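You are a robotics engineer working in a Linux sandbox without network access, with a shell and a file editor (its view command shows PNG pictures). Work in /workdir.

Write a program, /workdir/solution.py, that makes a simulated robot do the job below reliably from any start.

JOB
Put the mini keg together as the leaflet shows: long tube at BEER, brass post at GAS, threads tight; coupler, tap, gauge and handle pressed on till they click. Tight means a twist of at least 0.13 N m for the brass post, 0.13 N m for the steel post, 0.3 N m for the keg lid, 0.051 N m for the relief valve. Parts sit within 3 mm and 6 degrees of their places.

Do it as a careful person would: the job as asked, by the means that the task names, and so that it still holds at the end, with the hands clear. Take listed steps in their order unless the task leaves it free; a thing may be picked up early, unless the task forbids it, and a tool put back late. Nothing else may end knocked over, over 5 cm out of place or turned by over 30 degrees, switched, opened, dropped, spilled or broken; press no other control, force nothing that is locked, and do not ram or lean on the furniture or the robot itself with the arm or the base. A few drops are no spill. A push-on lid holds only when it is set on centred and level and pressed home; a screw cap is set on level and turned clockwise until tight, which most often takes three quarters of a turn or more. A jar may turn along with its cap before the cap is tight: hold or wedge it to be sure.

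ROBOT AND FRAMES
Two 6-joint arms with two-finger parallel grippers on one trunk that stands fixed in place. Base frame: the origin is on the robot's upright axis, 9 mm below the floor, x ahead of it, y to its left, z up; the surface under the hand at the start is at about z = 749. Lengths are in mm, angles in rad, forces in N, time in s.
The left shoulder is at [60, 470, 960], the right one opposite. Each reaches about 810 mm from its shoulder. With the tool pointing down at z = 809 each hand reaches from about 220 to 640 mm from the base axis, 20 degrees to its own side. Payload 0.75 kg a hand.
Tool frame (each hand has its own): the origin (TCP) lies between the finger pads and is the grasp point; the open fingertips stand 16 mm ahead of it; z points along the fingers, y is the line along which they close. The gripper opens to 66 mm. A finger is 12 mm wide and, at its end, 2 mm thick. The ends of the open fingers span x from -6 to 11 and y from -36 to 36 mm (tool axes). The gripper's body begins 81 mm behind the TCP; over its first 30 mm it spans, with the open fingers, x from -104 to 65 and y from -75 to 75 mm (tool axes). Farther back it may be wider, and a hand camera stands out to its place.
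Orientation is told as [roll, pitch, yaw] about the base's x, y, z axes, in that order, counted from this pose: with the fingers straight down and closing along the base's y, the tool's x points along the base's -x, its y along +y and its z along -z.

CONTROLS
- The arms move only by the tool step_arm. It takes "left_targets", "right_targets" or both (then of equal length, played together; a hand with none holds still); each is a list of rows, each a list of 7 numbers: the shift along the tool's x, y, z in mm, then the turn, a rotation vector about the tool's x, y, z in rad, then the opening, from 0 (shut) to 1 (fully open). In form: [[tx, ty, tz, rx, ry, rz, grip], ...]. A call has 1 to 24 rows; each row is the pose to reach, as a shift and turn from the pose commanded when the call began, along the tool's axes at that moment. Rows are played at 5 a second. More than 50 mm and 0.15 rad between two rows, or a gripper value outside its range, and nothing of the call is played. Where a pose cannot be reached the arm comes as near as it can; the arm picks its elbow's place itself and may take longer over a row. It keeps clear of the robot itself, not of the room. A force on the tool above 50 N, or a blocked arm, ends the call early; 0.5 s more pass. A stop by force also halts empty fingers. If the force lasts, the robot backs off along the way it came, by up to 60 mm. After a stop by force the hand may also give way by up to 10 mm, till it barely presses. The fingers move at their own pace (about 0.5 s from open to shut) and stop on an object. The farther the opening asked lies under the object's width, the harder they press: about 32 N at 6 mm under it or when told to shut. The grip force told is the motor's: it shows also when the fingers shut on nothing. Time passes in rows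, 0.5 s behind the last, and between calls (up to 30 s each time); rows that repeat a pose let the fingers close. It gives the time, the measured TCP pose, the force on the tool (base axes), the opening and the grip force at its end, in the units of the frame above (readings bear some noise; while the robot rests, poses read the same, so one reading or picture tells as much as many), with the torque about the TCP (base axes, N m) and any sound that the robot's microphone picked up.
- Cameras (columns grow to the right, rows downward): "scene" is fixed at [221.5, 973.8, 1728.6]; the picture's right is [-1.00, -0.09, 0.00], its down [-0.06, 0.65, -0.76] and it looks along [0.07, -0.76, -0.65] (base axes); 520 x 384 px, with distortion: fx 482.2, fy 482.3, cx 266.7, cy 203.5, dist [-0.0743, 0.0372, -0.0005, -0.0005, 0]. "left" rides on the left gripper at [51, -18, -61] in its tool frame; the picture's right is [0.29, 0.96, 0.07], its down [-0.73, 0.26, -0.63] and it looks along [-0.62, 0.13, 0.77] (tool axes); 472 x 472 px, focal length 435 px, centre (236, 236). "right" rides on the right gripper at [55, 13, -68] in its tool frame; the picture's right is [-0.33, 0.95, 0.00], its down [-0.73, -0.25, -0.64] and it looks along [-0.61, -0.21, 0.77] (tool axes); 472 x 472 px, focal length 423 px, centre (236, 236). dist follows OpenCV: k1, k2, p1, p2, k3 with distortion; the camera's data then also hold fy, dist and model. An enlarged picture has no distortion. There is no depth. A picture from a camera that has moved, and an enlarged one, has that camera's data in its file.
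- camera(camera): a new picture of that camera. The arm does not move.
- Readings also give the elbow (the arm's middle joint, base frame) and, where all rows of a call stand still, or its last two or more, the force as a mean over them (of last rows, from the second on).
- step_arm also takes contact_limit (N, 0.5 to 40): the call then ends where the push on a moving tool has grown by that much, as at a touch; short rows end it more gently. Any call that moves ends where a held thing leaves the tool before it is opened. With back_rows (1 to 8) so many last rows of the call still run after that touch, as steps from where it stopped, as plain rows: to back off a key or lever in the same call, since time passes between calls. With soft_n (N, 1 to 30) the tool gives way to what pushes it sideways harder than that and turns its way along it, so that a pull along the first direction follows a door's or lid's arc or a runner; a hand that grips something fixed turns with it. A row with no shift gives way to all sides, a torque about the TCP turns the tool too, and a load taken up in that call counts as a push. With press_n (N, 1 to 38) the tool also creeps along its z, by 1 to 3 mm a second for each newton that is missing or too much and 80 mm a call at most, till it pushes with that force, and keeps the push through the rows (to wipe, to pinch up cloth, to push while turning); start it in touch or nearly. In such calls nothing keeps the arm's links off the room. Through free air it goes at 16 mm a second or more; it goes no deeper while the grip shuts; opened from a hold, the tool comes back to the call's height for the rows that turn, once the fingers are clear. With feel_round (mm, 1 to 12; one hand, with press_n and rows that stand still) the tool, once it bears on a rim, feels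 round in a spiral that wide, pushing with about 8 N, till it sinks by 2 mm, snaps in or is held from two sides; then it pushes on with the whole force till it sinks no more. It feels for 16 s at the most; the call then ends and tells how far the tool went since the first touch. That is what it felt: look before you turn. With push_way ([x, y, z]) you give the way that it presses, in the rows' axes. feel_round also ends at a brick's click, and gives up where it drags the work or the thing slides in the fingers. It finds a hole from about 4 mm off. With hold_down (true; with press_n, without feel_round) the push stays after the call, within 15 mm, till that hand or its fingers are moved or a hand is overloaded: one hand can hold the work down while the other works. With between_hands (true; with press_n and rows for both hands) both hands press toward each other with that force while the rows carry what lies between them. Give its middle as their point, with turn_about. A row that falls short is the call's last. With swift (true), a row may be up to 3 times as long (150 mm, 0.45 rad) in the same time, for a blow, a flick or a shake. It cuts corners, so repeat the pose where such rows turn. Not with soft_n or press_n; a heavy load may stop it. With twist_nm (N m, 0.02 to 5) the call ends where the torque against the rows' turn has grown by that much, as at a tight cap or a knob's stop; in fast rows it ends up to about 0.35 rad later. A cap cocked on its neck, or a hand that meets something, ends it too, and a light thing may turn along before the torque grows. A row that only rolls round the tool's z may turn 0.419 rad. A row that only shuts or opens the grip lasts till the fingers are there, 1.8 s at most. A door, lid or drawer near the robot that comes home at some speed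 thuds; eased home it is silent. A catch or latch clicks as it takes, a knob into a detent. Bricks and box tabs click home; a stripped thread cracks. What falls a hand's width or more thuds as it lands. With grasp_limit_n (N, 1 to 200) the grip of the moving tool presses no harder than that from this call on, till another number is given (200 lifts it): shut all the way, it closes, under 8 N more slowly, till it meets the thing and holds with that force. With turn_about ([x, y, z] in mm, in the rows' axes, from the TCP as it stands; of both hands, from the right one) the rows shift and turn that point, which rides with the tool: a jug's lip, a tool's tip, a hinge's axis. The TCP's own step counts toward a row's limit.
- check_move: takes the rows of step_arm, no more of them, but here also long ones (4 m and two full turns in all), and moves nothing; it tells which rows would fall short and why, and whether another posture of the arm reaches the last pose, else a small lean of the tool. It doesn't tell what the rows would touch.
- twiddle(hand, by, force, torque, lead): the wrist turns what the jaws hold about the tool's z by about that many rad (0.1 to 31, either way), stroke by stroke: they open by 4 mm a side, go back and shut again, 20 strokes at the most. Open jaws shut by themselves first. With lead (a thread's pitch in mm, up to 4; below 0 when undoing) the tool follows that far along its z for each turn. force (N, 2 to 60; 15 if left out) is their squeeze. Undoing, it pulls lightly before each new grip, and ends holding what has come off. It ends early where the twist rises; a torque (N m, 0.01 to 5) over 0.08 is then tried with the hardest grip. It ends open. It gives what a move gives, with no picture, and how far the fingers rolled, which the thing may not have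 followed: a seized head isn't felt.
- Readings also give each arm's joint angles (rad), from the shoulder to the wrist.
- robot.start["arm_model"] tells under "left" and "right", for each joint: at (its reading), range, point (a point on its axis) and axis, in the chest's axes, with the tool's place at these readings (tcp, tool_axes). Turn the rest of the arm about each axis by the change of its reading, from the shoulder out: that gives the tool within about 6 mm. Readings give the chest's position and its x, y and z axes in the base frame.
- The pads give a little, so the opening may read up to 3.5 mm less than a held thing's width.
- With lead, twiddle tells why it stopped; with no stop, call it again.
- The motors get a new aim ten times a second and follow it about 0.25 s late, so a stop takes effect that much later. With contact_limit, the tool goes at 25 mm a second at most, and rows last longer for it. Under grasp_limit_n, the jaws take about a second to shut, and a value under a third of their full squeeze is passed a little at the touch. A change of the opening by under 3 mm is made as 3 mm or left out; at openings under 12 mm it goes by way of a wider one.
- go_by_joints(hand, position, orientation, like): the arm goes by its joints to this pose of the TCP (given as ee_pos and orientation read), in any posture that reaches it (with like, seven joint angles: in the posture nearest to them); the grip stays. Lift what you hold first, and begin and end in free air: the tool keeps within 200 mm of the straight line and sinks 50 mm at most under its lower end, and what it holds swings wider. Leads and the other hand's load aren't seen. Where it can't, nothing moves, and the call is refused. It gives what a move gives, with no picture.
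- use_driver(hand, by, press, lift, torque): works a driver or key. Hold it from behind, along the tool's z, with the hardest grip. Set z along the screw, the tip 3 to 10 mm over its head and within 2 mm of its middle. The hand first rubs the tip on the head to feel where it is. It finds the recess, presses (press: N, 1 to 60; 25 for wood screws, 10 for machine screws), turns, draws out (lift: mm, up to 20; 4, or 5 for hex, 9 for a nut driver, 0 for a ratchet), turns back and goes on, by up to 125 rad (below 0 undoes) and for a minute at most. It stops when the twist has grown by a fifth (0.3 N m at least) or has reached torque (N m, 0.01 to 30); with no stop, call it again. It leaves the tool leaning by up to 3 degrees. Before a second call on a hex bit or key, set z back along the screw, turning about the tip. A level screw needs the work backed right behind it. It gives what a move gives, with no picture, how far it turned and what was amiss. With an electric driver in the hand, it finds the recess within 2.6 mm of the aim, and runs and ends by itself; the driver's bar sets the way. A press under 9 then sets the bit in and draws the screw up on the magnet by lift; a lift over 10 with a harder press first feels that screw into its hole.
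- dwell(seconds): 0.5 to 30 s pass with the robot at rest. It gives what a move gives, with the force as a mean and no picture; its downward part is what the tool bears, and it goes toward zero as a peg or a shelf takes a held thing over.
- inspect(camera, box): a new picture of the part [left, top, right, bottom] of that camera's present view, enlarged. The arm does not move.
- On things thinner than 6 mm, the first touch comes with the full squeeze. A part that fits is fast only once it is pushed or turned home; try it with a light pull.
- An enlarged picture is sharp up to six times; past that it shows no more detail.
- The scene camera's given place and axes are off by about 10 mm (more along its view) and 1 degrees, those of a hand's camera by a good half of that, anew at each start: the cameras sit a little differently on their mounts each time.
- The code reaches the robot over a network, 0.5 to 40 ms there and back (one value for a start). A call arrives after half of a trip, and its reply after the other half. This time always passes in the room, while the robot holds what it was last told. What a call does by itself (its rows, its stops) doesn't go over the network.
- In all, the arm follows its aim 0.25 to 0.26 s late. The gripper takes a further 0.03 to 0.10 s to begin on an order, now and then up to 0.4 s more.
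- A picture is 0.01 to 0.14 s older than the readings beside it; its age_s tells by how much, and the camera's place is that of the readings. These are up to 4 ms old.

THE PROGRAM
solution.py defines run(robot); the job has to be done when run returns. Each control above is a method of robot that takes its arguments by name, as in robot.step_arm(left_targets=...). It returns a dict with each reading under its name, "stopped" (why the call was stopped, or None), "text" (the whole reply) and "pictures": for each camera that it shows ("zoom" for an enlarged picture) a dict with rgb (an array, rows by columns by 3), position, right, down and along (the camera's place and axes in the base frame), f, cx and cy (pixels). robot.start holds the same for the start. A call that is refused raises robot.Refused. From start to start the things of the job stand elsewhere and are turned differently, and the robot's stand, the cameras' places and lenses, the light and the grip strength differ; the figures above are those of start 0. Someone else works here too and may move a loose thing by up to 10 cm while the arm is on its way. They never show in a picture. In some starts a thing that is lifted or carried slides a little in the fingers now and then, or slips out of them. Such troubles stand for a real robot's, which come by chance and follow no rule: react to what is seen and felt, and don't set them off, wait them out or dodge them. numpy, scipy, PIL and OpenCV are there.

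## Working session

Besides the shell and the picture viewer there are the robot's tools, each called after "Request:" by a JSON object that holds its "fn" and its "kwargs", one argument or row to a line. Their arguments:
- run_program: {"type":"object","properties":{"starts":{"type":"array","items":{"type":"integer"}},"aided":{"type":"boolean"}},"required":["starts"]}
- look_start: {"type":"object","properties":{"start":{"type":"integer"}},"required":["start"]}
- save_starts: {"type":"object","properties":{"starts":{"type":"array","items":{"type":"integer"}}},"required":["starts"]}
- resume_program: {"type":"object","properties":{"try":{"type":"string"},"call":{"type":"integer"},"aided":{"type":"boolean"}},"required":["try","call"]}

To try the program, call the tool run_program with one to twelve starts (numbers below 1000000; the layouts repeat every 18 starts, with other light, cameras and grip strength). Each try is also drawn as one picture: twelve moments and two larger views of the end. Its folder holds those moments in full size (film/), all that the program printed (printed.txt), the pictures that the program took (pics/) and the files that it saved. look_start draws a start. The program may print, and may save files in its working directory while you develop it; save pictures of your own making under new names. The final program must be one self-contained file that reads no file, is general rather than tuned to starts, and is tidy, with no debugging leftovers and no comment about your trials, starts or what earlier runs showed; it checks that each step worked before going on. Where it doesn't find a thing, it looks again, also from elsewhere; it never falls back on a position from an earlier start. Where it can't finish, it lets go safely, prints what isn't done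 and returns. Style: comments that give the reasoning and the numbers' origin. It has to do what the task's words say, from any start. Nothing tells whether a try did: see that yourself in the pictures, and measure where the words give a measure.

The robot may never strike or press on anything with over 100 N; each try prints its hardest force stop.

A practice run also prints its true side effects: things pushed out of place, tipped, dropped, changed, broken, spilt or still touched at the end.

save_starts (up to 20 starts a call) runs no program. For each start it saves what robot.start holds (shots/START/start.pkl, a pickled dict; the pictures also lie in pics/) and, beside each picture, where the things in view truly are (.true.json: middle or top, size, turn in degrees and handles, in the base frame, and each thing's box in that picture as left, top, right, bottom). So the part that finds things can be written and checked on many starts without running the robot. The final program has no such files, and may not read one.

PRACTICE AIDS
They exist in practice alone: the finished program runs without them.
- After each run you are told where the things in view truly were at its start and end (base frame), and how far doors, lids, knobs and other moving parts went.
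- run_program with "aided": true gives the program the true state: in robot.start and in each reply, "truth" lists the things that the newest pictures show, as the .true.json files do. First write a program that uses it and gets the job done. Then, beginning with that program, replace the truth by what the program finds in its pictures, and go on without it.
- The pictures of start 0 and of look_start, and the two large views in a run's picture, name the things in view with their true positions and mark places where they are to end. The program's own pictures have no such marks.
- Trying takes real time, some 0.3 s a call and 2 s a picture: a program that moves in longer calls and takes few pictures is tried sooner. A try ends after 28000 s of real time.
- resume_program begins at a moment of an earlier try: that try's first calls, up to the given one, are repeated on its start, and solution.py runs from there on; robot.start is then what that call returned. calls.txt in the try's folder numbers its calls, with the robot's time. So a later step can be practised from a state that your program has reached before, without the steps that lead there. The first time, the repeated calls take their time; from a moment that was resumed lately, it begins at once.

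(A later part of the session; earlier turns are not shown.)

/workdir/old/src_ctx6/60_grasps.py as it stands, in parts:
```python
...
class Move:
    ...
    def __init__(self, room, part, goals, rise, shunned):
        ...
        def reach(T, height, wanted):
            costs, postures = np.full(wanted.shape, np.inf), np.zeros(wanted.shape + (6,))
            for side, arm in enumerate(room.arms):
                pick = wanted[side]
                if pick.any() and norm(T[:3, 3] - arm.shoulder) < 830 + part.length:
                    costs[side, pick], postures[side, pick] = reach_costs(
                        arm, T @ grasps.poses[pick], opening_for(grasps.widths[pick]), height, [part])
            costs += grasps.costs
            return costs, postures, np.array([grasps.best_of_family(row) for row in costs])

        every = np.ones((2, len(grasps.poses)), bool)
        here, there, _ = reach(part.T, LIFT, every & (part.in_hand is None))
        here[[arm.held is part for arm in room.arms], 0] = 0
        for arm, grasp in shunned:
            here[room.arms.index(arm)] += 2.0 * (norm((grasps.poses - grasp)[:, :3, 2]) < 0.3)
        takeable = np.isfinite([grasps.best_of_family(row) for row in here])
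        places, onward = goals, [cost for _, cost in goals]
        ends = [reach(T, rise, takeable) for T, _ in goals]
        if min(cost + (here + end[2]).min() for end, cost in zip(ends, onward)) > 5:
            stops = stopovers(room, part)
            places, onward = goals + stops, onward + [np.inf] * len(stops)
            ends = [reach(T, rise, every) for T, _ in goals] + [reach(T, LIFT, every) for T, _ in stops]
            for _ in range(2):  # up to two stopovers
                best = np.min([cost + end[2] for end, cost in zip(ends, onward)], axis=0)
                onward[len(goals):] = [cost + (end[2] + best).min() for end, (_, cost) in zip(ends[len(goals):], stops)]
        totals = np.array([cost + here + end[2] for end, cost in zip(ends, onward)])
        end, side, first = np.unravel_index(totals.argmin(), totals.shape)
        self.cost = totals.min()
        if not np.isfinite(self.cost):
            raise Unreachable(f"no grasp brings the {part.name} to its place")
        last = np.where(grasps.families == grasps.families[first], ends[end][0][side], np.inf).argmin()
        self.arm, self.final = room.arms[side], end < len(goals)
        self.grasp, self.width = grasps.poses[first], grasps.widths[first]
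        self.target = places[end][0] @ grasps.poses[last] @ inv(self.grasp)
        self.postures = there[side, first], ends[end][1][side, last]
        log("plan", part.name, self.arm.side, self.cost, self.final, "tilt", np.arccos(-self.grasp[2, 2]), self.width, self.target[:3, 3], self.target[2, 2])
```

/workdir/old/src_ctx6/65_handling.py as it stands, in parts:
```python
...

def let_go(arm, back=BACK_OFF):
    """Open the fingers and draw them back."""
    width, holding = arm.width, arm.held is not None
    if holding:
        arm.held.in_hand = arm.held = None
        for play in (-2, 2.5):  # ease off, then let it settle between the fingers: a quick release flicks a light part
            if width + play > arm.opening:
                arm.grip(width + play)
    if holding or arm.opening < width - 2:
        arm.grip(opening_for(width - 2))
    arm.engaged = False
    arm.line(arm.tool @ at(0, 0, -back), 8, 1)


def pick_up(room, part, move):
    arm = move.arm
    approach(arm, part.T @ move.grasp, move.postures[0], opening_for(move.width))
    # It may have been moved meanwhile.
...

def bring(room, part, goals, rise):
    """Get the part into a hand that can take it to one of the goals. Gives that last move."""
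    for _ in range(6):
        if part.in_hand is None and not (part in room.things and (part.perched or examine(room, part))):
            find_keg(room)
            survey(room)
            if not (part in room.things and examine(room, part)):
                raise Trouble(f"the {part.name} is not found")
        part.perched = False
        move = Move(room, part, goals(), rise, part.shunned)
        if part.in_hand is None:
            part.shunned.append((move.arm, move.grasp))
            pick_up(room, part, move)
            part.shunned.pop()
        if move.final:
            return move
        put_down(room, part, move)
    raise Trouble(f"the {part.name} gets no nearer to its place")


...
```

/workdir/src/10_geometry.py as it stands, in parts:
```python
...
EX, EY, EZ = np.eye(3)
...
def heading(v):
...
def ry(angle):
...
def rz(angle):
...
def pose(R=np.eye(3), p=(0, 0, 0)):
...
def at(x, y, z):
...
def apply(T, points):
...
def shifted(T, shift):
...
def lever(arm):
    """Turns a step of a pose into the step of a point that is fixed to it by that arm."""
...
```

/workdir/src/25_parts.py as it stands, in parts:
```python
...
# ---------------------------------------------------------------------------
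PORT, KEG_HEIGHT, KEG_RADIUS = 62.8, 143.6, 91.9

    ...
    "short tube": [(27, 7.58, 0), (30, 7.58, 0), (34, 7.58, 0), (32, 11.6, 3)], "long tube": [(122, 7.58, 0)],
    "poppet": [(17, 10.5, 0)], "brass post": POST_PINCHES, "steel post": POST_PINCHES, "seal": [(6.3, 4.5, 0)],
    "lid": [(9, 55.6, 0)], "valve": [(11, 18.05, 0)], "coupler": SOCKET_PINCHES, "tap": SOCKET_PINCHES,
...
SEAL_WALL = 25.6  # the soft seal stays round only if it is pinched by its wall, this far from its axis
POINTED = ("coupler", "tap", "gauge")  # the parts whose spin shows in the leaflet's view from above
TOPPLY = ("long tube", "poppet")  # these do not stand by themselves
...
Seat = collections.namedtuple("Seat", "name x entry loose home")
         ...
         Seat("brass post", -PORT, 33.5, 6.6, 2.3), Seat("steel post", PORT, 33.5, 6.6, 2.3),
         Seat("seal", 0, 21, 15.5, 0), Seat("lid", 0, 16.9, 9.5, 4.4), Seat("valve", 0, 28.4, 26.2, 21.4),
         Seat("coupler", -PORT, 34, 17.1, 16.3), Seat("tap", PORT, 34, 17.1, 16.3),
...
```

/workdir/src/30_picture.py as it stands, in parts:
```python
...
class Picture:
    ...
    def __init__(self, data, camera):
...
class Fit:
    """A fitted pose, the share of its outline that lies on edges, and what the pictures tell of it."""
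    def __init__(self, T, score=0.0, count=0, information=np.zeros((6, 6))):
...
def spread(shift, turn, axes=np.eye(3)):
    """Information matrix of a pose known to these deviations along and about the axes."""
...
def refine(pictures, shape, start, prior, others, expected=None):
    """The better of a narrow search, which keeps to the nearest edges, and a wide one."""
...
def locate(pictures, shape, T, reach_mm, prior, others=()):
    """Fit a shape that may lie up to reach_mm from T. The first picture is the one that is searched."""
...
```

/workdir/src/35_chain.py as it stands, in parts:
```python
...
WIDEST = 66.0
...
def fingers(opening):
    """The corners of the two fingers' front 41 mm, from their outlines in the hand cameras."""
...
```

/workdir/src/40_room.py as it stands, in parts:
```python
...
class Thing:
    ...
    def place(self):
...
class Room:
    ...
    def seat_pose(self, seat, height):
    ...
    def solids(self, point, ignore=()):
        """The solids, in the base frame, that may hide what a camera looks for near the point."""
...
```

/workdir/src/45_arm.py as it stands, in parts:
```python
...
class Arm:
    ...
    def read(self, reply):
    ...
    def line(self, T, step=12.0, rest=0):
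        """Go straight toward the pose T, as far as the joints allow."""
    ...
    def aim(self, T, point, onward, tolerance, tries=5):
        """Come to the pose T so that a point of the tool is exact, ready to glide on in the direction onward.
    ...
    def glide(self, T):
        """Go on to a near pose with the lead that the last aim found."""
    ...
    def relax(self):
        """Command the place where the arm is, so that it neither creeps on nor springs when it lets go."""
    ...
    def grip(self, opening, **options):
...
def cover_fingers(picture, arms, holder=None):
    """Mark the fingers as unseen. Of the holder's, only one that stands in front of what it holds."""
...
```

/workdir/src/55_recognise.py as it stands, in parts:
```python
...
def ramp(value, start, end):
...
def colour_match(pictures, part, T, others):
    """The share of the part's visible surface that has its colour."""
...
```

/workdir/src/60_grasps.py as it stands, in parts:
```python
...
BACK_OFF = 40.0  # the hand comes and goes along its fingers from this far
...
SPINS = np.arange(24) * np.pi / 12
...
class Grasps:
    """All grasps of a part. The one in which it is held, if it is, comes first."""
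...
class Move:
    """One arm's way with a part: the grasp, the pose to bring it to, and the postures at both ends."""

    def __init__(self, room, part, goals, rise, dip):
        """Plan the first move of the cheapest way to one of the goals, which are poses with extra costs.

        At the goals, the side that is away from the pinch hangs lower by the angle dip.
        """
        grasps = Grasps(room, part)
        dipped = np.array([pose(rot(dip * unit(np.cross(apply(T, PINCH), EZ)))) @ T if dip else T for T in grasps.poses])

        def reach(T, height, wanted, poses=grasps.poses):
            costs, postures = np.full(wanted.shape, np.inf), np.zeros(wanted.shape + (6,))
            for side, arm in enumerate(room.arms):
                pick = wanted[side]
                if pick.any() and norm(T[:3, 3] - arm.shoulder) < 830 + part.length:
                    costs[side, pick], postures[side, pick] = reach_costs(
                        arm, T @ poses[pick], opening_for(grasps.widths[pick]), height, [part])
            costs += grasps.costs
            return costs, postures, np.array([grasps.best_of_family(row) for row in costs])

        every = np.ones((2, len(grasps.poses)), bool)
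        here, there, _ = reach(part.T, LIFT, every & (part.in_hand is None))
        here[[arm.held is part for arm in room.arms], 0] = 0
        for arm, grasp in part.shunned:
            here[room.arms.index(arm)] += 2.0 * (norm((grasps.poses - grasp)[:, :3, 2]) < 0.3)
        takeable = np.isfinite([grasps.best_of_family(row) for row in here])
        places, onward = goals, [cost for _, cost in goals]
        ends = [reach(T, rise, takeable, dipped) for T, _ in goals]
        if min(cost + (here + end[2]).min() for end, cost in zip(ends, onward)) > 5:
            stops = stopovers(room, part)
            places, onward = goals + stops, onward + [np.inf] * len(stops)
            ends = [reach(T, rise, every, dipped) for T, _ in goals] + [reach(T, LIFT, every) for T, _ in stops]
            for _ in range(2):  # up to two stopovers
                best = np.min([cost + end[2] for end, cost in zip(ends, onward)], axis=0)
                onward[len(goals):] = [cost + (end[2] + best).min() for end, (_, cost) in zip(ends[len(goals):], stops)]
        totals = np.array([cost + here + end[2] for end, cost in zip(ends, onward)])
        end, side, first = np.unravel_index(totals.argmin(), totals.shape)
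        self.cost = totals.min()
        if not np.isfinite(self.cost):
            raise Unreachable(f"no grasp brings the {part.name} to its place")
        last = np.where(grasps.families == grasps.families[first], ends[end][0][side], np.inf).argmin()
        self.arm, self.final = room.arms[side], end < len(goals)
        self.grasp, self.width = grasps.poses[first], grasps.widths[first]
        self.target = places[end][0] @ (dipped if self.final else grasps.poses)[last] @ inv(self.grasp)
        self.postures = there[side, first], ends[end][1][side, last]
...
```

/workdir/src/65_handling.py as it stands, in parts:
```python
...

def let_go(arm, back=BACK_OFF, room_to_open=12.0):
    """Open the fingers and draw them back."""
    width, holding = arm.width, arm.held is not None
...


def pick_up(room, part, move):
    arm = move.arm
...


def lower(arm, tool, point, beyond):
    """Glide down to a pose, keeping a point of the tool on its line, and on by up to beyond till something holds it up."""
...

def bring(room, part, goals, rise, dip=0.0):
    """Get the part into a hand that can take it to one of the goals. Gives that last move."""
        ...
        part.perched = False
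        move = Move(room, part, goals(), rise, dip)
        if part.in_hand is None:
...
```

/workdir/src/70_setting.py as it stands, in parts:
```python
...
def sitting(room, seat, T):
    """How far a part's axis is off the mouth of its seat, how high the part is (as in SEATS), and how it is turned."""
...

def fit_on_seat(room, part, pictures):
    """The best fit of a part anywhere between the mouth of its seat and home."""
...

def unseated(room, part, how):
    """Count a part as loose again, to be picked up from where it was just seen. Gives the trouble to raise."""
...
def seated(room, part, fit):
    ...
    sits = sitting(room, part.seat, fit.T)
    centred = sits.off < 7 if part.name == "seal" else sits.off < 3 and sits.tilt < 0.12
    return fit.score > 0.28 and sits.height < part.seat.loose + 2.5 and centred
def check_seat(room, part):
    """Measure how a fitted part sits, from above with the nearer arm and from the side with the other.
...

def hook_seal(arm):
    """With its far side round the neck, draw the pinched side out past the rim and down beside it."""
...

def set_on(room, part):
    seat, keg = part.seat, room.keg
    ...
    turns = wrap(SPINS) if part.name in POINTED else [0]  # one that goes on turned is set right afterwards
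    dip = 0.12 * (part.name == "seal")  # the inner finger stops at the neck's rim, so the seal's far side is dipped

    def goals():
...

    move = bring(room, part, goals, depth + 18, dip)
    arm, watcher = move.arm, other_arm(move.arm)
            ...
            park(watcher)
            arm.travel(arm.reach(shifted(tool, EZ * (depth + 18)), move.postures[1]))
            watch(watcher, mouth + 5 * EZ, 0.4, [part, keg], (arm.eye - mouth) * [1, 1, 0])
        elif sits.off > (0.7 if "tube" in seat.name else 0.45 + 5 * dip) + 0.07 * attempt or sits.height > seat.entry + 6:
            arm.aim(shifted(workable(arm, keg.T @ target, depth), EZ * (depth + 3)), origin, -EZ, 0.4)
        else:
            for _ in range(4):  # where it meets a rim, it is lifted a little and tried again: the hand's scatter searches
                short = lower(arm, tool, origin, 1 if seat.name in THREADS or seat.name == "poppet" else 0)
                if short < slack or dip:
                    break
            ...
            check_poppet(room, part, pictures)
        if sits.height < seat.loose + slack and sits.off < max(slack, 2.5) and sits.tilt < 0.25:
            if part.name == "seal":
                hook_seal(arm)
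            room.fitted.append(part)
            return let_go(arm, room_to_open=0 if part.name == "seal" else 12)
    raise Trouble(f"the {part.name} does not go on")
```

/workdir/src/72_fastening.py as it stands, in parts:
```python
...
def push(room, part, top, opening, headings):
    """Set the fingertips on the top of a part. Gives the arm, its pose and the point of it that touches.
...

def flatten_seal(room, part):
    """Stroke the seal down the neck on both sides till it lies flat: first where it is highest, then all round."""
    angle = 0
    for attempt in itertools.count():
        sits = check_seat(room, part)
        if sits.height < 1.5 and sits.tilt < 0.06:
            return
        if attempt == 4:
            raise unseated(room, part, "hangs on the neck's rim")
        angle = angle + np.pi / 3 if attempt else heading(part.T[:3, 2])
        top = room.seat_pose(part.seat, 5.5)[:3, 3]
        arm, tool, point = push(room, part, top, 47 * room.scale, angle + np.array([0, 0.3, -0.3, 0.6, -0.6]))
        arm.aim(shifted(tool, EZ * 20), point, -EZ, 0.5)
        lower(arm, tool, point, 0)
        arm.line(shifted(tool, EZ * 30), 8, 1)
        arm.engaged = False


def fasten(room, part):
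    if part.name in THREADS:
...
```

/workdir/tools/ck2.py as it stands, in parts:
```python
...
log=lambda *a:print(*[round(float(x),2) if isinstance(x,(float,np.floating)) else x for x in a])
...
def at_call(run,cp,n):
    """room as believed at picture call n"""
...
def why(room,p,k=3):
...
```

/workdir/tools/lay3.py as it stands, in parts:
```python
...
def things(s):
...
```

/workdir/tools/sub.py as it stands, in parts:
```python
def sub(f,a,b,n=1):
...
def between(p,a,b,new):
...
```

```bash
cd /workdir && for s in 39 41 42 43 44 47; do echo "== $s"; grep -E "on seat seal" runs/044_start$s/log.txt | cut -c1-100 | head -12; done; cat tools/bank.py; cat tools/build.py
```

```text
== 39
#1390 1701   on seat seal 0.313 298.617 0.588 [ 5.058 10.051  0.297 -0.01 ]
#1406 1727   on seat seal 0.284 173.413 0.416 [6.405 6.244 0.317 0.144]
#1425 1758   on seat seal 0.25 186.899 0.279 [ 7.2    5.672  0.271 -0.022]
#1433 1776   on seat seal 0.287 195.224 0.545 [ 6.973  6.003  0.274 -0.052]
#1449 1803   on seat seal 0.319 284.117 0.572 [ 4.944  8.188  0.25  -0.019]
#1467 1829   on seat seal 0.307 207.241 0.511 [ 6.027  6.868  0.285 -0.006]
#1478 1847   on seat seal 0.372 255.152 0.743 [ 5.866  5.92   0.233 -0.058]
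#1484 1852   on seat seal 0.37 256.018 0.721 [ 5.866  5.941  0.234 -0.068]
#1501 1875   on seat seal 0.304 200.197 0.533 [ 5.798  6.943  0.287 -0.011]
#1520 1907   on seat seal 0.313 232.886 0.491 [ 5.036  7.592  0.277 -0.053]
#1534 1927   on seat seal 0.345 257.708 0.732 [4.371 6.994 0.285 0.005]
#1552 1954   on seat seal 0.277 276.818 0.426 [ 5.119  7.77   0.253 -0.016]
== 41
#818 1132   on seat seal 0.354 230.976 0.588 [2.052 4.705 0.038 1.573]
#841 1165   on seat seal 0.372 301.607 0.653 [ 3.001  9.337  0.254 -0.073]
#856 1194   on seat seal 0.605 297.784 0.886 [5.201 9.473 0.37  0.127]
#872 1219   on seat seal 0.487 230.985 0.562 [ 6.069  7.409  0.4   -0.157]
#889 1247   on seat seal 0.366 301.109 0.671 [ 2.485  9.431  0.266 -0.049]
#901 1269   on seat seal 0.504 285.083 0.457 [ 3.225  8.856  0.348 -0.087]
#907 1274   on seat seal 0.469 301.54 0.487 [ 3.5    9.587  0.337 -0.142]
#924 1302   on seat seal 0.359 300.521 0.664 [ 2.514  9.478  0.268 -0.06 ]
#946 1334   on seat seal 0.488 268.943 0.838 [ 4.777  8.219  0.382 -0.056]
#962 1361   on seat seal 0.41 147.192 0.357 [ 0.644 -0.816  0.036 -0.06 ]
== 42
#774 1121   on seat seal 0.376 244.224 0.563 [ 4.953  4.908  0.236 -0.142]
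#794 1149   on seat seal 0.382 244.029 0.629 [7.168 8.595 0.361 0.12 ]
#800 1155   on seat seal 0.473 226.447 0.594 [6.972 7.898 0.376 0.062]
#815 1178   on seat seal 0.414 321.462 0.752 [ 4.067 11.194  0.281  0.054]
#830 1200   on seat seal 0.507 173.586 0.925 [5.132 8.675 0.386 0.21 ]
#845 1220   on seat seal 0.716 206.828 0.93 [ 4.201  9.319  0.334 -0.357]
#856 1240   on seat seal 0.611 324.128 0.867 [4.053 9.412 0.33  0.136]
#862 1244   on seat seal 0.619 323.46 0.866 [4.06  9.38  0.331 0.136]
#878 1267   on seat seal 0.677 172.002 0.856 [ 1.031 -0.548  0.015  0.136]
== 43
#1102 1678   on seat seal 0.295 239.167 0.129 [1.415 6.66  0.02  0.   ]
#1108 1684   on seat seal 0.324 192.333 0.185 [3.337 5.481 0.232 0.066]
#1127 1711   on seat seal 0.296 241.309 0.208 [ 3.791  7.418  0.277 -0.083]
#1145 1736   on seat seal 0.306 183.395 0.271 [6.019 6.813 0.243 0.214]
#1160 1759   on seat seal 0.321 218.808 0.609 [ 6.367  8.448  0.337 -0.088]
#1177 1786   on seat seal 0.374 200.353 0.527 [6.229 6.709 0.329 0.072]
== 44
#772 1092   on seat seal 0.379 115.949 0.222 [ 7.846  0.139  0.317 -0.178]
#778 1098   on seat seal 0.264 230.451 0.163 [3.091 1.817 0.065 1.836]
#792 1122   on seat seal 0.295 204.963 0.142 [ 4.347  3.037  0.285 -0.076]
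#798 1127   on seat seal 0.296 257.606 0.239 [2.872 8.067 0.255 0.201]
#820 1154   on seat seal 0.282 207.067 0.126 [6.113 6.312 0.285 0.094]
#836 1179   on seat seal 0.301 200.116 0.175 [ 3.729  2.404  0.244 -0.242]
#849 1202   on seat seal 0.401 238.806 0.619 [5.304 5.615 0.374 0.054]
#871 1231   on seat seal 0.31 255.558 0.384 [ 3.945  9.282  0.183 -0.17 ]
#882 1250   on seat seal 0.291 254.554 0.366 [ 3.733  8.957  0.211 -0.032]
#888 1256   on seat seal 0.3 254.31 0.369 [ 3.692  9.24   0.191 -0.103]
#904 1280   on seat seal 0.297 241.917 0.249 [ 2.936  9.109  0.239 -0.043]
#918 1304   on seat seal 0.409 234.743 0.453 [6.079 5.135 0.331 0.04 ]
== 47
#802 1183   on seat seal 0.242 189.932 0.082 [ 3.581  1.531  0.248 -0.206]
#808 1188   on seat seal 0.22 171.437 0.1 [6.646 2.958 0.321 0.171]
#943 1443   on seat seal 0.206 205.641 0.103 [3.431 7.081 0.274 0.336]
#949 1452   on seat seal 0.209 197.891 0.092 [3.792 0.862 0.221 0.275]
#1063 1665   on seat seal 0.211 207.011 0.109 [3.3   7.292 0.266 0.349]
#1069 1674   on seat seal 0.215 174.894 0.097 [3.958 0.781 0.239 0.193]
#1200 1922   on seat seal 0.204 206.085 0.101 [3.368 7.186 0.27  0.325]
#1206 1931   on seat seal 0.196 168.553 0.095 [3.955 0.782 0.246 0.186]
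#!/usr/bin/env python3
"""bank.py RUN ... : keep ck_cal/ck_found of these runs for BANK='found' builds"""
import sys,glob,pickle,shutil,os,re
for run in sys.argv[1:]:
    for d in glob.glob('/workdir/runs/%s*'%run):
        s=d.split('start')[1]; st=pickle.load(open('/workdir/shots/%s/start.pkl'%s,'rb'))
        for n in('cal','found'):
            if os.path.exists(d+'/ck_%s.pkl'%n): shutil.copy(d+'/ck_%s.pkl'%n,'/workdir/bank/%.0f_%.0f_%s.pkl'%(*st['left_ee_pos'][:2],n))
#!/usr/bin/env python3
"""build.py exp/eN.py [checkpoint file] -> dev solution.py"""
import sys,glob,base64
s='\n\n'.join(open(f).read() for f in sorted(glob.glob('/workdir/src/*.py')))+'\n\n'+open('/workdir/exp/harness.py').read()
for a in sys.argv[1:]:
    s+='\nRESUME=%r\n'%base64.b64encode(open(a,'rb').read()) if a.endswith('.pkl') else '\n'+open(a).read()
compile(s,'solution.py','exec'); open('/workdir/solution.py','w').write(s)
```

```bash
cd /workdir && cp -r src old/src_ctx8b && cat > /tmp/t1.py <<'EOF'
exec(open('/workdir/tools/ck2.py').read())
import re,sys
ASKEW=[(1,6,.22),(1,9,.27),(3,9.5,.37),(8,10,.4),(15,11,.45),(25,12,.5)]
def fit_seal(room,part,pictures):
    seat=part.seat
    others = room.solids(room.seat_pose(seat, seat.entry)[:3, 3], [part])
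    starts=[room.seat_pose(seat,h) for h in (0,9,17)]+[room.seat_pose(seat,h)@pose(rz(a))@pose(ry(t),EX*o*room.scale) for a in SPINS[::2] for o,h,t in ASKEW]
    cs=[colour_match(pictures,part,T,others) for T in starts]
    best=Fit(part.T)
    for i in np.argsort(cs)[::-1][:4]:
        fit=refine(pictures,part.shape,starts[i],spread([3,3,3],[.08,.08,.3]),others)
        fit.c=colour_match(pictures,part,fit.T,others); fit.raw=fit.score; fit.c0=cs[i]
        fit.score*=ramp(fit.c,0,0.8)
        if fit.score>best.score: best=fit
    return best
for s in sys.argv[1:]:
    L=[l for l in open('runs/044_start%s/log.txt'%s) if 'on seat seal' in l][:7]
    print('==',s)
    for l in L:
        n=int(l.split()[0][1:])
        room,P=at_call('044_start%s'%s,'p5',n); pics=P(n-1,n)
        for p in pics: cover_fingers(p,room.arms)
        part=room.parts[6]; t0=time.time(); f=fit_seal(room,part,pics)
        print(n,'old',l.split()[5],l.split()[7],'new %.2f raw %.2f c %.2f c0 %.2f'%(f.score,f.raw,f.c,f.c0),np.round(sitting(room,part.seat,f.T)[:3],2),'%.1fs'%(time.time()-t0))
EOF
cat tools/ck.py | head -40; python3 /tmp/t1.py 39 43 44 47 37 38
```

```text
exec(open('/workdir/tools/pics.py').read()); exec(open('/workdir/exp/harness.py').read())
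def ck(path): return loads(open('/workdir/runs/'+path,'rb').read())[1]
== 39
1390 old 0.313 0.588 new 0.28 raw 0.32 c 0.69 c0 0.66 [ 7.32 11.12  0.36] 0.7s
1406 old 0.284 0.416 new 0.38 raw 0.39 c 0.78 c0 0.61 [9.95 9.23 0.45] 0.7s
1425 old 0.25 0.279 new 0.53 raw 0.53 c 0.87 c0 0.68 [10.74 10.63  0.47] 0.6s
1433 old 0.287 0.545 new 0.50 raw 0.50 c 0.85 c0 0.60 [10.18 10.4   0.47] 0.7s
1449 old 0.319 0.572 new 0.36 raw 0.42 c 0.70 c0 0.69 [7.35 8.58 0.32] 0.7s
1467 old 0.307 0.511 new 0.37 raw 0.39 c 0.77 c0 0.70 [8.61 9.08 0.37] 0.6s
1478 old 0.372 0.743 new 0.50 raw 0.50 c 0.80 c0 0.66 [ 7.16 11.11  0.36] 0.6s
== 43
1102 old 0.295 0.129 new 0.31 raw 0.40 c 0.62 c0 0.53 [13.56  7.81  0.46] 0.6s
1108 old 0.324 0.185 new 0.32 raw 0.41 c 0.61 c0 0.60 [12.46  8.03  0.46] 0.6s
1127 old 0.296 0.208 new 0.35 raw 0.44 c 0.64 c0 0.49 [11.44  8.57  0.47] 0.6s
1145 old 0.306 0.271 new 0.73 raw 0.73 c 0.92 c0 0.67 [ 9.29 10.81  0.47] 0.6s
1160 old 0.321 0.609 new 0.60 raw 0.60 c 0.83 c0 0.74 [ 7.79 11.38  0.44] 0.6s
1177 old 0.374 0.527 new 0.72 raw 0.72 c 0.87 c0 0.55 [5.94 9.86 0.4 ] 0.6s
== 44
772 old 0.379 0.222 new 0.41 raw 0.41 c 0.79 c0 0.64 [12.77 11.52  0.47] 0.7s
778 old 0.264 0.163 new 0.57 raw 0.57 c 0.84 c0 0.73 [12.77 11.48  0.49] 0.7s
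792 old 0.295 0.142 new 0.35 raw 0.46 c 0.61 c0 0.64 [13.97  7.93  0.45] 0.6s
798 old 0.296 0.239 new 0.38 raw 0.48 c 0.64 c0 0.59 [14.41  7.84  0.45] 0.6s
820 old 0.282 0.126 new 0.39 raw 0.47 c 0.66 c0 0.61 [13.9   7.9   0.45] 0.6s
836 old 0.301 0.175 new 0.39 raw 0.51 c 0.61 c0 0.72 [12.51  7.8   0.48] 0.6s
849 old 0.401 0.619 new 0.54 raw 0.54 c 0.80 c0 0.70 [11.02 11.7   0.46] 0.6s
== 47
802 old 0.242 0.082 new 0.04 raw 0.12 c 0.25 c0 0.21 [28.69 12.02  0.48] 0.6s
808 old 0.22 0.1 new 0.03 raw 0.13 c 0.21 c0 0.20 [7.4  8.32 0.38] 0.6s
943 old 0.206 0.103 new 0.09 raw 0.16 c 0.45 c0 0.28 [29.61 11.26  0.5 ] 0.6s
949 old 0.209 0.092 new 0.09 raw 0.18 c 0.41 c0 0.21 [31.32 11.32  0.46] 0.6s
1063 old 0.211 0.109 new 0.09 raw 0.16 c 0.44 c0 0.29 [29.71 10.92  0.5 ] 0.6s
1069 old 0.215 0.097 new 0.09 raw 0.17 c 0.41 c0 0.21 [31.46 11.05  0.45] 0.6s
1200 old 0.204 0.101 new 0.08 raw 0.16 c 0.42 c0 0.30 [30.02 10.78  0.49] 0.7s
== 37
785 old 0.653 0.865 new 0.67 raw 0.67 c 0.85 c0 0.72 [ 1.67 -0.5   0.01] 0.6s
== 38
811 old 0.603 0.858 new 0.62 raw 0.62 c 0.82 c0 0.81 [3.42 9.07 0.27] 0.6s
827 old 0.69 0.917 new 0.69 raw 0.69 c 0.94 c0 0.82 [ 0.88 -0.41  0.02] 0.7s
```

```bash
cd /workdir && cat > /tmp/e.py <<'EOF'
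exec(open('tools/sub.py').read())
between('70','def fit_on_seat(','def unseated(','''def fit_seal(room, part, pictures):
    """The best fit of the seal round the neck, be it flat, cocked or hanging over the rim. Its colour tells which."""
    others = room.solids(room.keg.place, [part])
    starts = [room.seat_pose(part.seat, height) @ pose(rz(angle)) @ pose(ry(tilt), EX * off * room.scale)
              for off, height, tilt in SEAL_SITS for angle in (SPINS[::2] if off else [0])]
    starts.sort(key=lambda T: -colour_match(pictures, part, T, others))
    fits = [refine(pictures, part.shape, T, spread(3, [0.08, 0.08, 0.3]), others) for T in starts[:8]]
    for fit in fits:
        fit.score *= ramp(colour_match(pictures, part, fit.T, others), 0, 0.75)
    best = max(fits, key=lambda fit: fit.score)
    log("  on seat", part.name, best.score, best.count, colour_match(pictures, part, best.T, others), np.array(sitting(room, part.seat, best.T)))
    return best


def fit_on_seat(room, part, pictures):
    """The best fit of a part anywhere between the mouth of its seat and home."""
    if part.name == "seal":
        return fit_seal(room, part, pictures)
    seat, best = part.seat, Fit(part.T)
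    others = room.solids(room.seat_pose(seat, seat.entry)[:3, 3], [part])
    upright = pose(rz(sitting(room, seat, part.T).spin))
    lean = 0.01 if "tube" in part.name else 0.05
    for height in np.arange(seat.home, seat.entry + 2, 9):
        T = room.seat_pose(seat, height) @ upright
        pivot = lever(T[:3, 2] * part.length * ("tube" in part.name))  # of a tube, only the top shows
        fit = locate(pictures, part.shape, T, 6, pivot.T @ spread([1, 1, 4], [lean, lean, 0.3]) @ pivot, others)
        # The rim of an empty port looks like the flange of a tube 2 mm below its home.
        if fit.score > best.score and fit.count > 15 and sitting(room, seat, fit.T).height > seat.home - 1.2:
            best = fit
        if best.score > 0.55:
            break
    log("  on seat", part.name, best.score, best.count, colour_match(pictures, part, best.T, others), np.array(sitting(room, seat, best.T)))
    return best


def unseated(''')
sub('25','POINTED = (','''# How the seal may come to sit on the neck: how far off its axis, how high, and how tilted (rad), by the shapes of both.
SEAL_SITS = [(0, 0, 0), (0, 9, 0), (3, 17, 0), (1, 6, 0.22), (1, 9, 0.27), (3, 9.5, 0.37), (8, 11, 0.45), (15, 11.5, 0.47),
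             (25, 12, 0.5)]
POINTED = (''')
EOF
cat tools/sub.py; python3 /tmp/e.py; sed -n 10,50p src/70_setting.py | grep -n "def "; cat > /tmp/t2.py <<'EOF'
exec(open('/workdir/tools/ck2.py').read())
for s,n in ((43,1145),(43,1177),(44,778),(39,1425),(42,845),(42,856),(41,856),(38,811),(43,1102),(44,792)):
    room,P=at_call('044_start%s'%s,'p5',n); pics=P(n-1,n)
    for p in pics: cover_fingers(p,room.arms)
    part=room.parts[6]; f=fit_seal(room,part,pics); part.T=f.T
    if part not in room.things: room.things.append(part)
    try: m=Move(room,part,[(room.seat_pose(part.seat,part.seat.loose),0)],24,0.0)
    except Trouble as t: print(t); why(room,part)
EOF
python3 /tmp/t2.py; grep -n "GRIPPER\|def gripper_balls" -A0 src/35_chain.py; sed -n '/^def fingers/,$p' src/35_chain.py
```

```text
def sub(f,a,b,n=1):
    import glob
    f=glob.glob('/workdir/src/%s*'%f)[0]; s=open(f).read(); assert s.count(a)>=1,(f,a); assert n==0 or s.count(a)==1,('many',f,a); open(f,'w').write(s.replace(a,b))

import glob
def between(p,a,b,new):
    f=glob.glob('/workdir/src/%s*'%p)[0]; s=open(f).read(); i=s.index(a); j=s.index(b,i) if b else len(s); open(f,'w').write(s[:i]+new+s[j:])
5:def fit_seal(room, part, pictures):
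19:def fit_on_seat(room, part, pictures):
40:def unseated(def unseated(room, part, how):
95:def gripper_balls():
--
109:GRIPPER, GRIPPER_SPREAD = gripper_balls()
def fingers(opening):
    """The corners of the two fingers' front 41 mm, from their outlines in the hand cameras."""
    corners = np.array([(-1.8, 0, 16), (8.3, 0, 16), (8.3, 1.6, 16), (-1.8, 1.6, 16),
                        (-15.9, 3.84, -25), (15, 3.84, -25), (16.5, 19.5, -25), (-13.9, 19.5, -25)])
    return [(corners + EY * opening / 2) * [1, side, 1] for side in (1, -1)]


def gripper_balls():
    """Balls (x, y, z, radius in the tool frame) that cover the shut gripper, and how they move as it opens."""
    balls = []
    for side, finger in zip((0.5, -0.5), fingers(0)):
        ends = [np.vstack([end, (end[[0, 2]] + end[[1, 3]]) / 2]) for end in (finger[:4], finger[4:])]
        for share in (0, 0.15, 0.35, 0.6, 0.9, 1.3, 1.75):
            balls += [(*point, 0, side) for point in ends[0] + share * (ends[1] - ends[0])]
    balls += [(x, y, -96, 17, 0) for x in (-16, 16) for y in (-61, -31, 0, 31, 61)]  # the fingers' rail
    balls += [(55, y, z, 15, 0) for y in (-12, 12) for z in (-75, -95)]  # the camera
    balls += [(x, 0, -115, 30, 0) for x in (-45, -85)]  # the bracket opposite it
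    balls = np.array(balls + [(0, 0, z, 40, 0) for z in (-130, -165, -200)])
    return balls[:, :4], np.outer(balls[:, 4], [0, 1, 0, 0])


GRIPPER, GRIPPER_SPREAD = gripper_balls()Traceback (most recent call last):
  File "/tmp/t2.py", line 1, in <module>
    exec(open('/workdir/tools/ck2.py').read())
    ~~~~^^^^^^^^^^^^^^^^^^^^^^^^^^^^^^^^^^^^^^
  File "<string>", line 1, in <module>
  File "<string>", line 1, in <module>
  File "<string>", line 3, in <module>
  File "<string>", line 2, in <module>
  File "/workdir/src/70_setting.py", line 49
    def unseated(def unseated(room, part, how):
                 ^^^
SyntaxError: invalid syntax
```

```bash
cd /workdir && cat > /tmp/e.py <<'EOF'
exec(open('tools/sub.py').read())
sub('70','def unseated(def unseated(','def unseated(')
between('70','def hook_seal(','def set_on(','')
sub('70','''    dip = 0.12 * (part.name == "seal")  # the inner finger stops at the neck's rim, so the seal's far side is dipped
''','')
sub('70','depth + 18, dip)','depth + 18)')
sub('70','''(0.7 if "tube" in seat.name else 0.45 + 5 * dip)''','''(0.7 if "tube" in seat.name or seat.name == "seal" else 0.45)''')
sub('70','''        else:
            for _ in range(4):  # where it meets''','''        elif seat.name == "seal":  # it falls the rest of the way, as the inner finger stops at the neck's rim
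            tips = apply(tool, np.vstack(fingers(arm.width)))[:, 2].min()
            for _ in range(2):
                arm.glide(shifted(tool, EZ * (keg.place[2] + NECK * room.scale + 0.2 - tips)))
            log("  tips", apply(arm.tool, np.vstack(fingers(arm.width)))[:, 2].min() - keg.place[2] - NECK * room.scale, arm.force)
        else:
            for _ in range(4):  # where it meets''')
sub('70','if short < slack or dip:','if short < slack:')
sub('70','''        if sits.height < seat.loose + slack and sits.off < max(slack, 2.5) and sits.tilt < 0.25:
            if part.name == "seal":
                hook_seal(arm)
            room.fitted.append(part)
            return let_go(arm, room_to_open=0 if part.name == "seal" else 12)
''','''        leeway_off = 1.3 + 0.1 * attempt if seat.name == "seal" else max(slack, 2.5)
        if sits.height < seat.loose + slack and sits.off < leeway_off and sits.tilt < 0.25:
            room.fitted.append(part)
            return let_go(arm)
''')
sub('25','PORT, KEG_HEIGHT, KEG_RADIUS = 62.8, 143.6, 91.9','PORT, NECK, KEG_HEIGHT, KEG_RADIUS = 62.8, 16.87, 143.6, 91.9')
sub('25','"seal": [(6.3, 4.5, 0)]','"seal": [(6.9, 4.5, 0)]')
sub('25','Seat("seal", 0, 21, 15.5, 0)','Seat("seal", 0, 19, 15, 0)')
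between('65','def let_go(','def pick_up(','''def let_go(arm, back=BACK_OFF):
    """Open the fingers and draw them back."""
    width, part = arm.width, arm.held
    arm.relax()
    plays = [12] if arm.opening < width - 2 else []
    if part:
        part.in_hand = arm.held = None
        # A quick release flicks a light part, so the fingers ease off first. But the seal must be free before it can tip.
        plays = [20] if part.name == "seal" else [-2, 2.5, 12]
    for play in plays:
        if width + play > arm.opening:
            arm.grip(min(width + play, WIDEST))
    arm.engaged = False
    arm.line(arm.tool @ at(0, 0, -back), 8, 1)


''')
sub('65','def bring(room, part, goals, rise, dip=0.0):','def bring(room, part, goals, rise):')
sub('65','Move(room, part, goals(), rise, dip)','Move(room, part, goals(), rise)')
between('60','    def __init__(self, room, part, goals, rise, dip):','            costs, postures = np.full(wanted','''    def __init__(self, room, part, goals, rise):
        """Plan the first move of the cheapest way to one of the goals, which are poses with extra costs."""
        grasps = Grasps(room, part)

        def reach(T, height, wanted):
''')
sub('60','arm, T @ poses[pick],','arm, T @ grasps.poses[pick],')
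sub('60','takeable, dipped)','takeable)')
sub('60','every, dipped)','every)')
sub('60','(dipped if self.final else grasps.poses)[last]','grasps.poses[last]')
between('72','def flatten_seal(','def fasten(','''def flatten_seal(room, part):
    """Stroke a cocked seal down the neck on both sides till it lies flat. One that hangs over the rim is set on anew."""
    angle = 0
    for attempt in itertools.count():
        sits = check_seat(room, part)
        if sits.height < 1.5 and sits.tilt < 0.06:
            return
        if attempt == (1 if sits.tilt > 0.31 else 3):  # round the neck it jams at 0.27 rad
            raise unseated(room, part, "hangs on the neck's rim")
        angle = heading(part.T[:3, 2]) if sits.tilt > 0.1 else angle + np.pi / 3
        top = room.seat_pose(part.seat, 5.5)[:3, 3]
        arm, tool, point = push(room, part, top, 47 * room.scale, angle + np.array([0, 0.3, -0.3, 0.6, -0.6]))
        arm.aim(shifted(tool, EZ * 20), point, -EZ, 0.5)
        lower(arm, tool, point, 0)
        arm.line(shifted(tool, EZ * 30), 8, 1)
        arm.engaged = False


''')
sub('70','centred = sits.off < 7 if','centred = sits.off < 6 if')
EOF
python3 /tmp/e.py; sed -i 's/,24,0.0)/,24)/' /tmp/t2.py; python3 /tmp/t2.py
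```

```text
  on seat seal 0.74 220.4 0.91 [ 8.277 10.818  0.469 -2.581]
no grasp brings the seal to its place
left 786 [0.0, 10.0, 20.0, 30.0, 40.0, 50.0, 60.0, 70.0, 80.0, 90.0, 100.0, 110.0, 120.0, 130.0, 140.0, 150.0]
    0.9 0.0 [-29.   0.   8.] {'keg': 3.6}
    0.9 0.0 [-29.   0.   8.] {'keg': 3.6}
    0.7 0.0 [-29.   0.   8.] {'keg': 3.6}
  free 62
right 409 [30.0, 40.0, 50.0, 60.0, 70.0, 80.0, 90.0, 100.0, 110.0, 120.0, 130.0, 140.0, 150.0]
    0.9 60.0 [-29.   0.   8.] {'keg': 2.1}
    1.1 50.0 [-29.   0.   8.] {'keg': 1.9}
    0.7 70.0 [-28.   7.   8.] {'keg': 1.7}
  free 13
  on seat seal 0.72 238.03 0.87 [ 5.069  9.864  0.399 -2.8  ]
no grasp brings the seal to its place
left 744 [0.0, 10.0, 20.0, 30.0, 40.0, 50.0, 60.0, 70.0, 80.0, 90.0, 100.0, 110.0, 120.0, 130.0, 140.0, 150.0]
    0.8 0.0 [-29.  -0.   8.] {'keg': 1.3}
    0.8 0.0 [-29.   0.   8.] {'keg': 1.3}
    1.0 0.0 [-29.   0.   8.] {'keg': 1.3}
  free 4
right 447 [20.0, 30.0, 40.0, 50.0, 60.0, 70.0, 80.0, 90.0, 100.0, 110.0, 120.0, 130.0, 140.0, 150.0]
    1.7 20.0 [-28.   7.   8.] {'keg': 0.3}
    2.3 20.0 [-28.   7.   8.] {'keg': 0.2}
    2.8 20.0 [-29.  -0.   8.] {'keg': 0.1}
  free 0
  on seat seal 0.57 395.28 0.85 [11.825 11.464  0.491 -2.965]
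no grasp brings the seal to its place
left 403 [10.0, 20.0, 30.0, 40.0, 50.0, 60.0, 70.0, 80.0, 90.0, 100.0, 110.0, 120.0, 130.0, 140.0]
    1.0 20.0 [-26.  -0.   7.] {'keg': 2.4}
    1.2 20.0 [-25.   7.   7.] {'keg': 2.3}
    2.4 10.0 [-25.  -7.   7.] {'keg': 2.3}
  free 28
right 825 [0.0, 10.0, 20.0, 30.0, 40.0, 50.0, 60.0, 70.0, 80.0, 90.0, 100.0, 110.0, 120.0]
    0.9 0.0 [-26.   0.   7.] {'keg': 3.3}
    0.9 0.0 [-26.   0.   7.] {'keg': 3.3}
    0.7 0.0 [-26.  -0.   7.] {'keg': 3.3}
  free 88
  on seat seal 0.53 227.44 0.87 [ 9.747 10.624  0.469  2.615]
no grasp brings the seal to its place
left 634 [0.0, 10.0, 20.0, 30.0, 40.0, 50.0, 60.0, 70.0, 80.0, 90.0, 100.0, 110.0, 120.0, 130.0, 140.0, 150.0]
    1.7 0.0 [-29.  -0.   8.] {'keg': 3.4}
    1.7 0.0 [-29.   0.   8.] {'keg': 3.4}
    1.6 0.0 [-29.   0.   8.] {'keg': 3.4}
  free 43
right 713 [0.0, 10.0, 20.0, 30.0, 40.0, 50.0, 60.0, 70.0, 80.0, 90.0, 100.0, 110.0, 120.0]
    0.8 0.0 [-29.  -0.   8.] {'keg': 3.4}
    0.8 0.0 [-29.   0.   8.] {'keg': 3.4}
    0.9 0.0 [-29.   0.   8.] {'keg': 3.4}
  free 70
  on seat seal 0.7 206.13 0.9 [2.637 9.577 0.334 1.043]
no grasp brings the seal to its place
left 501 [0.0, 10.0, 20.0, 30.0, 40.0, 50.0, 60.0, 70.0, 80.0, 90.0, 100.0, 110.0, 120.0]
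    1.6 10.0 [-27.  -7.   7.] {'keg': -0.3}
    1.2 10.0 [-28.   0.   7.] {'keg': -0.3}
    1.9 10.0 [-27.  -7.   7.] {'keg': -0.4}
  free 0
right 790 [0.0, 10.0, 20.0, 30.0, 40.0, 50.0, 60.0, 70.0, 80.0, 90.0, 100.0, 110.0, 120.0, 130.0, 140.0]
    0.8 0.0 [-28.  -0.   7.] {'keg': -0.2}
    0.8 0.0 [-28.   0.   7.] {'keg': -0.2}
    0.7 0.0 [-28.   0.   7.] {'keg': -0.2}
  free 0
  on seat seal 0.61 324.13 0.86 [3.358 9.608 0.329 1.04 ]
no grasp brings the seal to its place
left 503 [0.0, 10.0, 20.0, 30.0, 40.0, 50.0, 60.0, 70.0, 80.0, 90.0, 100.0, 110.0, 120.0]
    1.6 10.0 [-27.  -7.   7.] {'keg': -0.4}
    1.2 10.0 [-28.   0.   7.] {'keg': -0.4}
    1.9 10.0 [-27.  -7.   7.] {'keg': -0.4}
  free 0
right 790 [0.0, 10.0, 20.0, 30.0, 40.0, 50.0, 60.0, 70.0, 80.0, 90.0, 100.0, 110.0, 120.0, 130.0, 140.0]
    0.8 0.0 [-28.   0.   7.] {'keg': -0.2}
    0.8 0.0 [-28.  -0.   7.] {'keg': -0.2}
    0.7 0.0 [-28.   0.   7.] {'keg': -0.2}
  free 0
  on seat seal 0.63 301.47 0.81 [ 4.36   9.647  0.374 -3.03 ]
no grasp brings the seal to its place
left 854 [0.0, 10.0, 20.0, 30.0, 40.0, 50.0, 60.0, 70.0, 80.0, 90.0, 100.0, 110.0, 120.0]
    0.7 0.0 [-28.   0.   8.] {'keg': 0.5}
    0.7 0.0 [-28.   0.   8.] {'keg': 0.5}
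    0.8 0.0 [-28.  -0.   8.] {'keg': 0.4}
  free 0
right 251 [30.0, 40.0, 50.0, 60.0, 70.0, 80.0, 90.0, 100.0, 110.0, 120.0]
    1.3 30.0 [-28.   0.   8.] {'keg': -0.3}
    1.6 30.0 [-27.  -7.   8.] {'keg': -0.3}
    1.2 40.0 [-28.   0.   8.] {'keg': -0.4}
  free 0
  on seat seal 0.62 205.32 0.82 [ 2.903  9.072  0.269 -2.021]
no grasp brings the seal to its place
left 651 [0.0, 10.0, 20.0, 30.0, 40.0, 50.0, 60.0, 70.0, 80.0, 90.0, 100.0, 110.0]
    0.9 0.0 [-26.   0.   7.] {'keg': -1.2}
    0.9 0.0 [-26.   0.   7.] {'keg': -1.2}
    0.9 0.0 [-26.  -0.   7.] {'keg': -1.2}
  free 0
right 731 [0.0, 10.0, 20.0, 30.0, 40.0, 50.0, 60.0, 70.0, 80.0, 90.0, 100.0, 110.0, 120.0, 130.0, 140.0]
    0.8 0.0 [-26.   0.   7.] {'keg': -1.2}
    0.8 0.0 [-26.   0.   7.] {'keg': -1.2}
    0.8 0.0 [-26.   0.   7.] {'keg': -1.2}
  free 0
  on seat seal 0.65 218.96 0.87 [ 8.974 12.088  0.503 -2.664]
no grasp brings the seal to its place
left 783 [0.0, 10.0, 20.0, 30.0, 40.0, 50.0, 60.0, 70.0, 80.0, 90.0, 100.0, 110.0, 120.0, 130.0, 140.0, 150.0]
    0.8 0.0 [-29.  -0.   8.] {'keg': 5.5}
    0.8 0.0 [-29.   0.   8.] {'keg': 5.5}
    1.0 0.0 [-29.   0.   8.] {'keg': 5.5}
  free 101
right 413 [30.0, 40.0, 50.0, 60.0, 70.0, 80.0, 90.0, 100.0, 110.0, 120.0, 130.0, 140.0, 150.0]
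    0.8 60.0 [-29.   0.   8.] {'keg': 4.0}
    1.0 50.0 [-29.   0.   8.] {'keg': 3.9}
    1.7 40.0 [-29.  -0.   8.] {'keg': 3.8}
  free 31
  on seat seal 0.59 255.21 0.86 [11.479 11.632  0.497 -2.97 ]
no grasp brings the seal to its place
left 407 [10.0, 20.0, 30.0, 40.0, 50.0, 60.0, 70.0, 80.0, 90.0, 100.0, 110.0, 120.0, 130.0, 140.0]
    1.0 20.0 [-26.  -0.   7.] {'keg': 2.6}
    1.2 20.0 [-25.   7.   7.] {'keg': 2.6}
    2.3 10.0 [-25.  -7.   7.] {'keg': 2.5}
  free 32
right 825 [0.0, 10.0, 20.0, 30.0, 40.0, 50.0, 60.0, 70.0, 80.0, 90.0, 100.0, 110.0, 120.0]
    0.9 0.0 [-26.   0.   7.] {'keg': 3.5}
    0.9 0.0 [-26.   0.   7.] {'keg': 3.5}
    0.7 0.0 [-26.   0.   7.] {'keg': 3.5}
  free 96
```

```bash
cd /workdir && sed -n 1,168p src/20_solids.py | grep -n "def distance" -A14 | head -60; grep -n "def __init__" -A16 src/20_solids.py | head -30
```

```text
82:    def distance(self, points):
83-        """How far the points lie outside, with each outer wall taken as a full cylinder."""
84-        p = apply(inv(self.frame), points)
85-        walls = np.flatnonzero(self.normals[:, 0] > 0.05)
86-        radii = np.maximum(self.r[walls], self.r[walls + 1]) / (np.cos(np.pi / self.sides) if self.sides else 1)
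87-        out = norm(p[..., :2])[..., None] - radii
88-        over = np.maximum(self.z[walls] - p[..., 2:], p[..., 2:] - self.z[walls + 1])
89-        return np.where((out > 0) & (over > 0), np.hypot(out, over), np.maximum(out, over)).min(-1)
90-
91-    def hides(self, points, eye):
92-        """Which points' lines of sight cross one of the profile's cones."""
93-        back = inv(self.frame)
94-        p = apply(back, points)
95-        d = apply(back, eye) - p
96-        flat = np.maximum((d[:, :2] ** 2).sum(1), 1e-9)
--
146:    def distance(self, points):
147-        return (points @ self.normals.T - self.levels).max(-1)
148-
149-    def hides(self, points, eye):
150-        outside = points @ self.normals.T - self.levels + 0.3  # taken smaller, so that it does not hide its own edges
151-        rate = (eye - points) @ self.normals.T
152-        crossing = -outside / np.where(rate == 0, 1e-12, rate)
153-        return np.where(rate < 0, crossing, 0).max(1, initial=0) < np.where(rate < 0, 1, crossing).min(1, initial=1)
154-
155-
156-def box(length, width, height, x=0.0, y=0.0):
157-    return Block([(x + i * length / 2, y + j * width / 2, z) for z in (height, 0) for i, j in ((1, 1), (-1, 1), (-1, -1), (1, -1))])
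158-
159-
160-def placed(shape, T, scale=1.0):
14:    def __init__(self, rows, frame=np.eye(4), sides=0):
15-        self.rows, self.frame, self.sides = rows, frame, sides
16-        self.r, self.z, self.rim = np.array([row[:3] for row in rows], float).T
17-        self.colours = [row[3] for row in rows]
18-        self.normals = unit(np.c_[np.diff(self.z), -np.diff(self.r)])
19-        self.extent = norm(frame[:3, 3]) + np.hypot(self.r, self.z).max()
20-
21-    def placed(self, T, scale=1.0):
22-        rows = [(r * scale, z * scale, rim, colour) for r, z, rim, colour in self.rows]
23-        return Solid(rows, T @ pose(self.frame[:3, :3], self.frame[:3, 3] * scale), self.sides)
24-
25-    def outline(self, eye, gap):
26-        """Rows of point, tangent, outward normal and weight, about gap apart."""
27-        eye = apply(inv(self.frame), eye)
28-        pieces = []
29-
30-        def add(angle, r, z, tangent, normal, weight):
--
121:    def __init__(self, corners, stub=False):
122-        self.corners, self.stub = np.array(corners, float), stub
123-        self.extent = norm(self.corners).max()
124-        faces = self.corners[self.FACES]
125-        middles = faces.mean(1)
126-        normals = unit(np.cross(faces[:, 2] - faces[:, 0], faces[:, 3] - faces[:, 1]))
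127-        self.normals = normals * np.sign((normals * (middles - self.corners.mean(0))).sum(1))[:, None]
128-        self.levels = (self.normals * middles).sum(1)
129-
130-    def placed(self, T, scale=1.0):
131-        return Block(apply(T, self.corners * scale), self.stub)
132-
```

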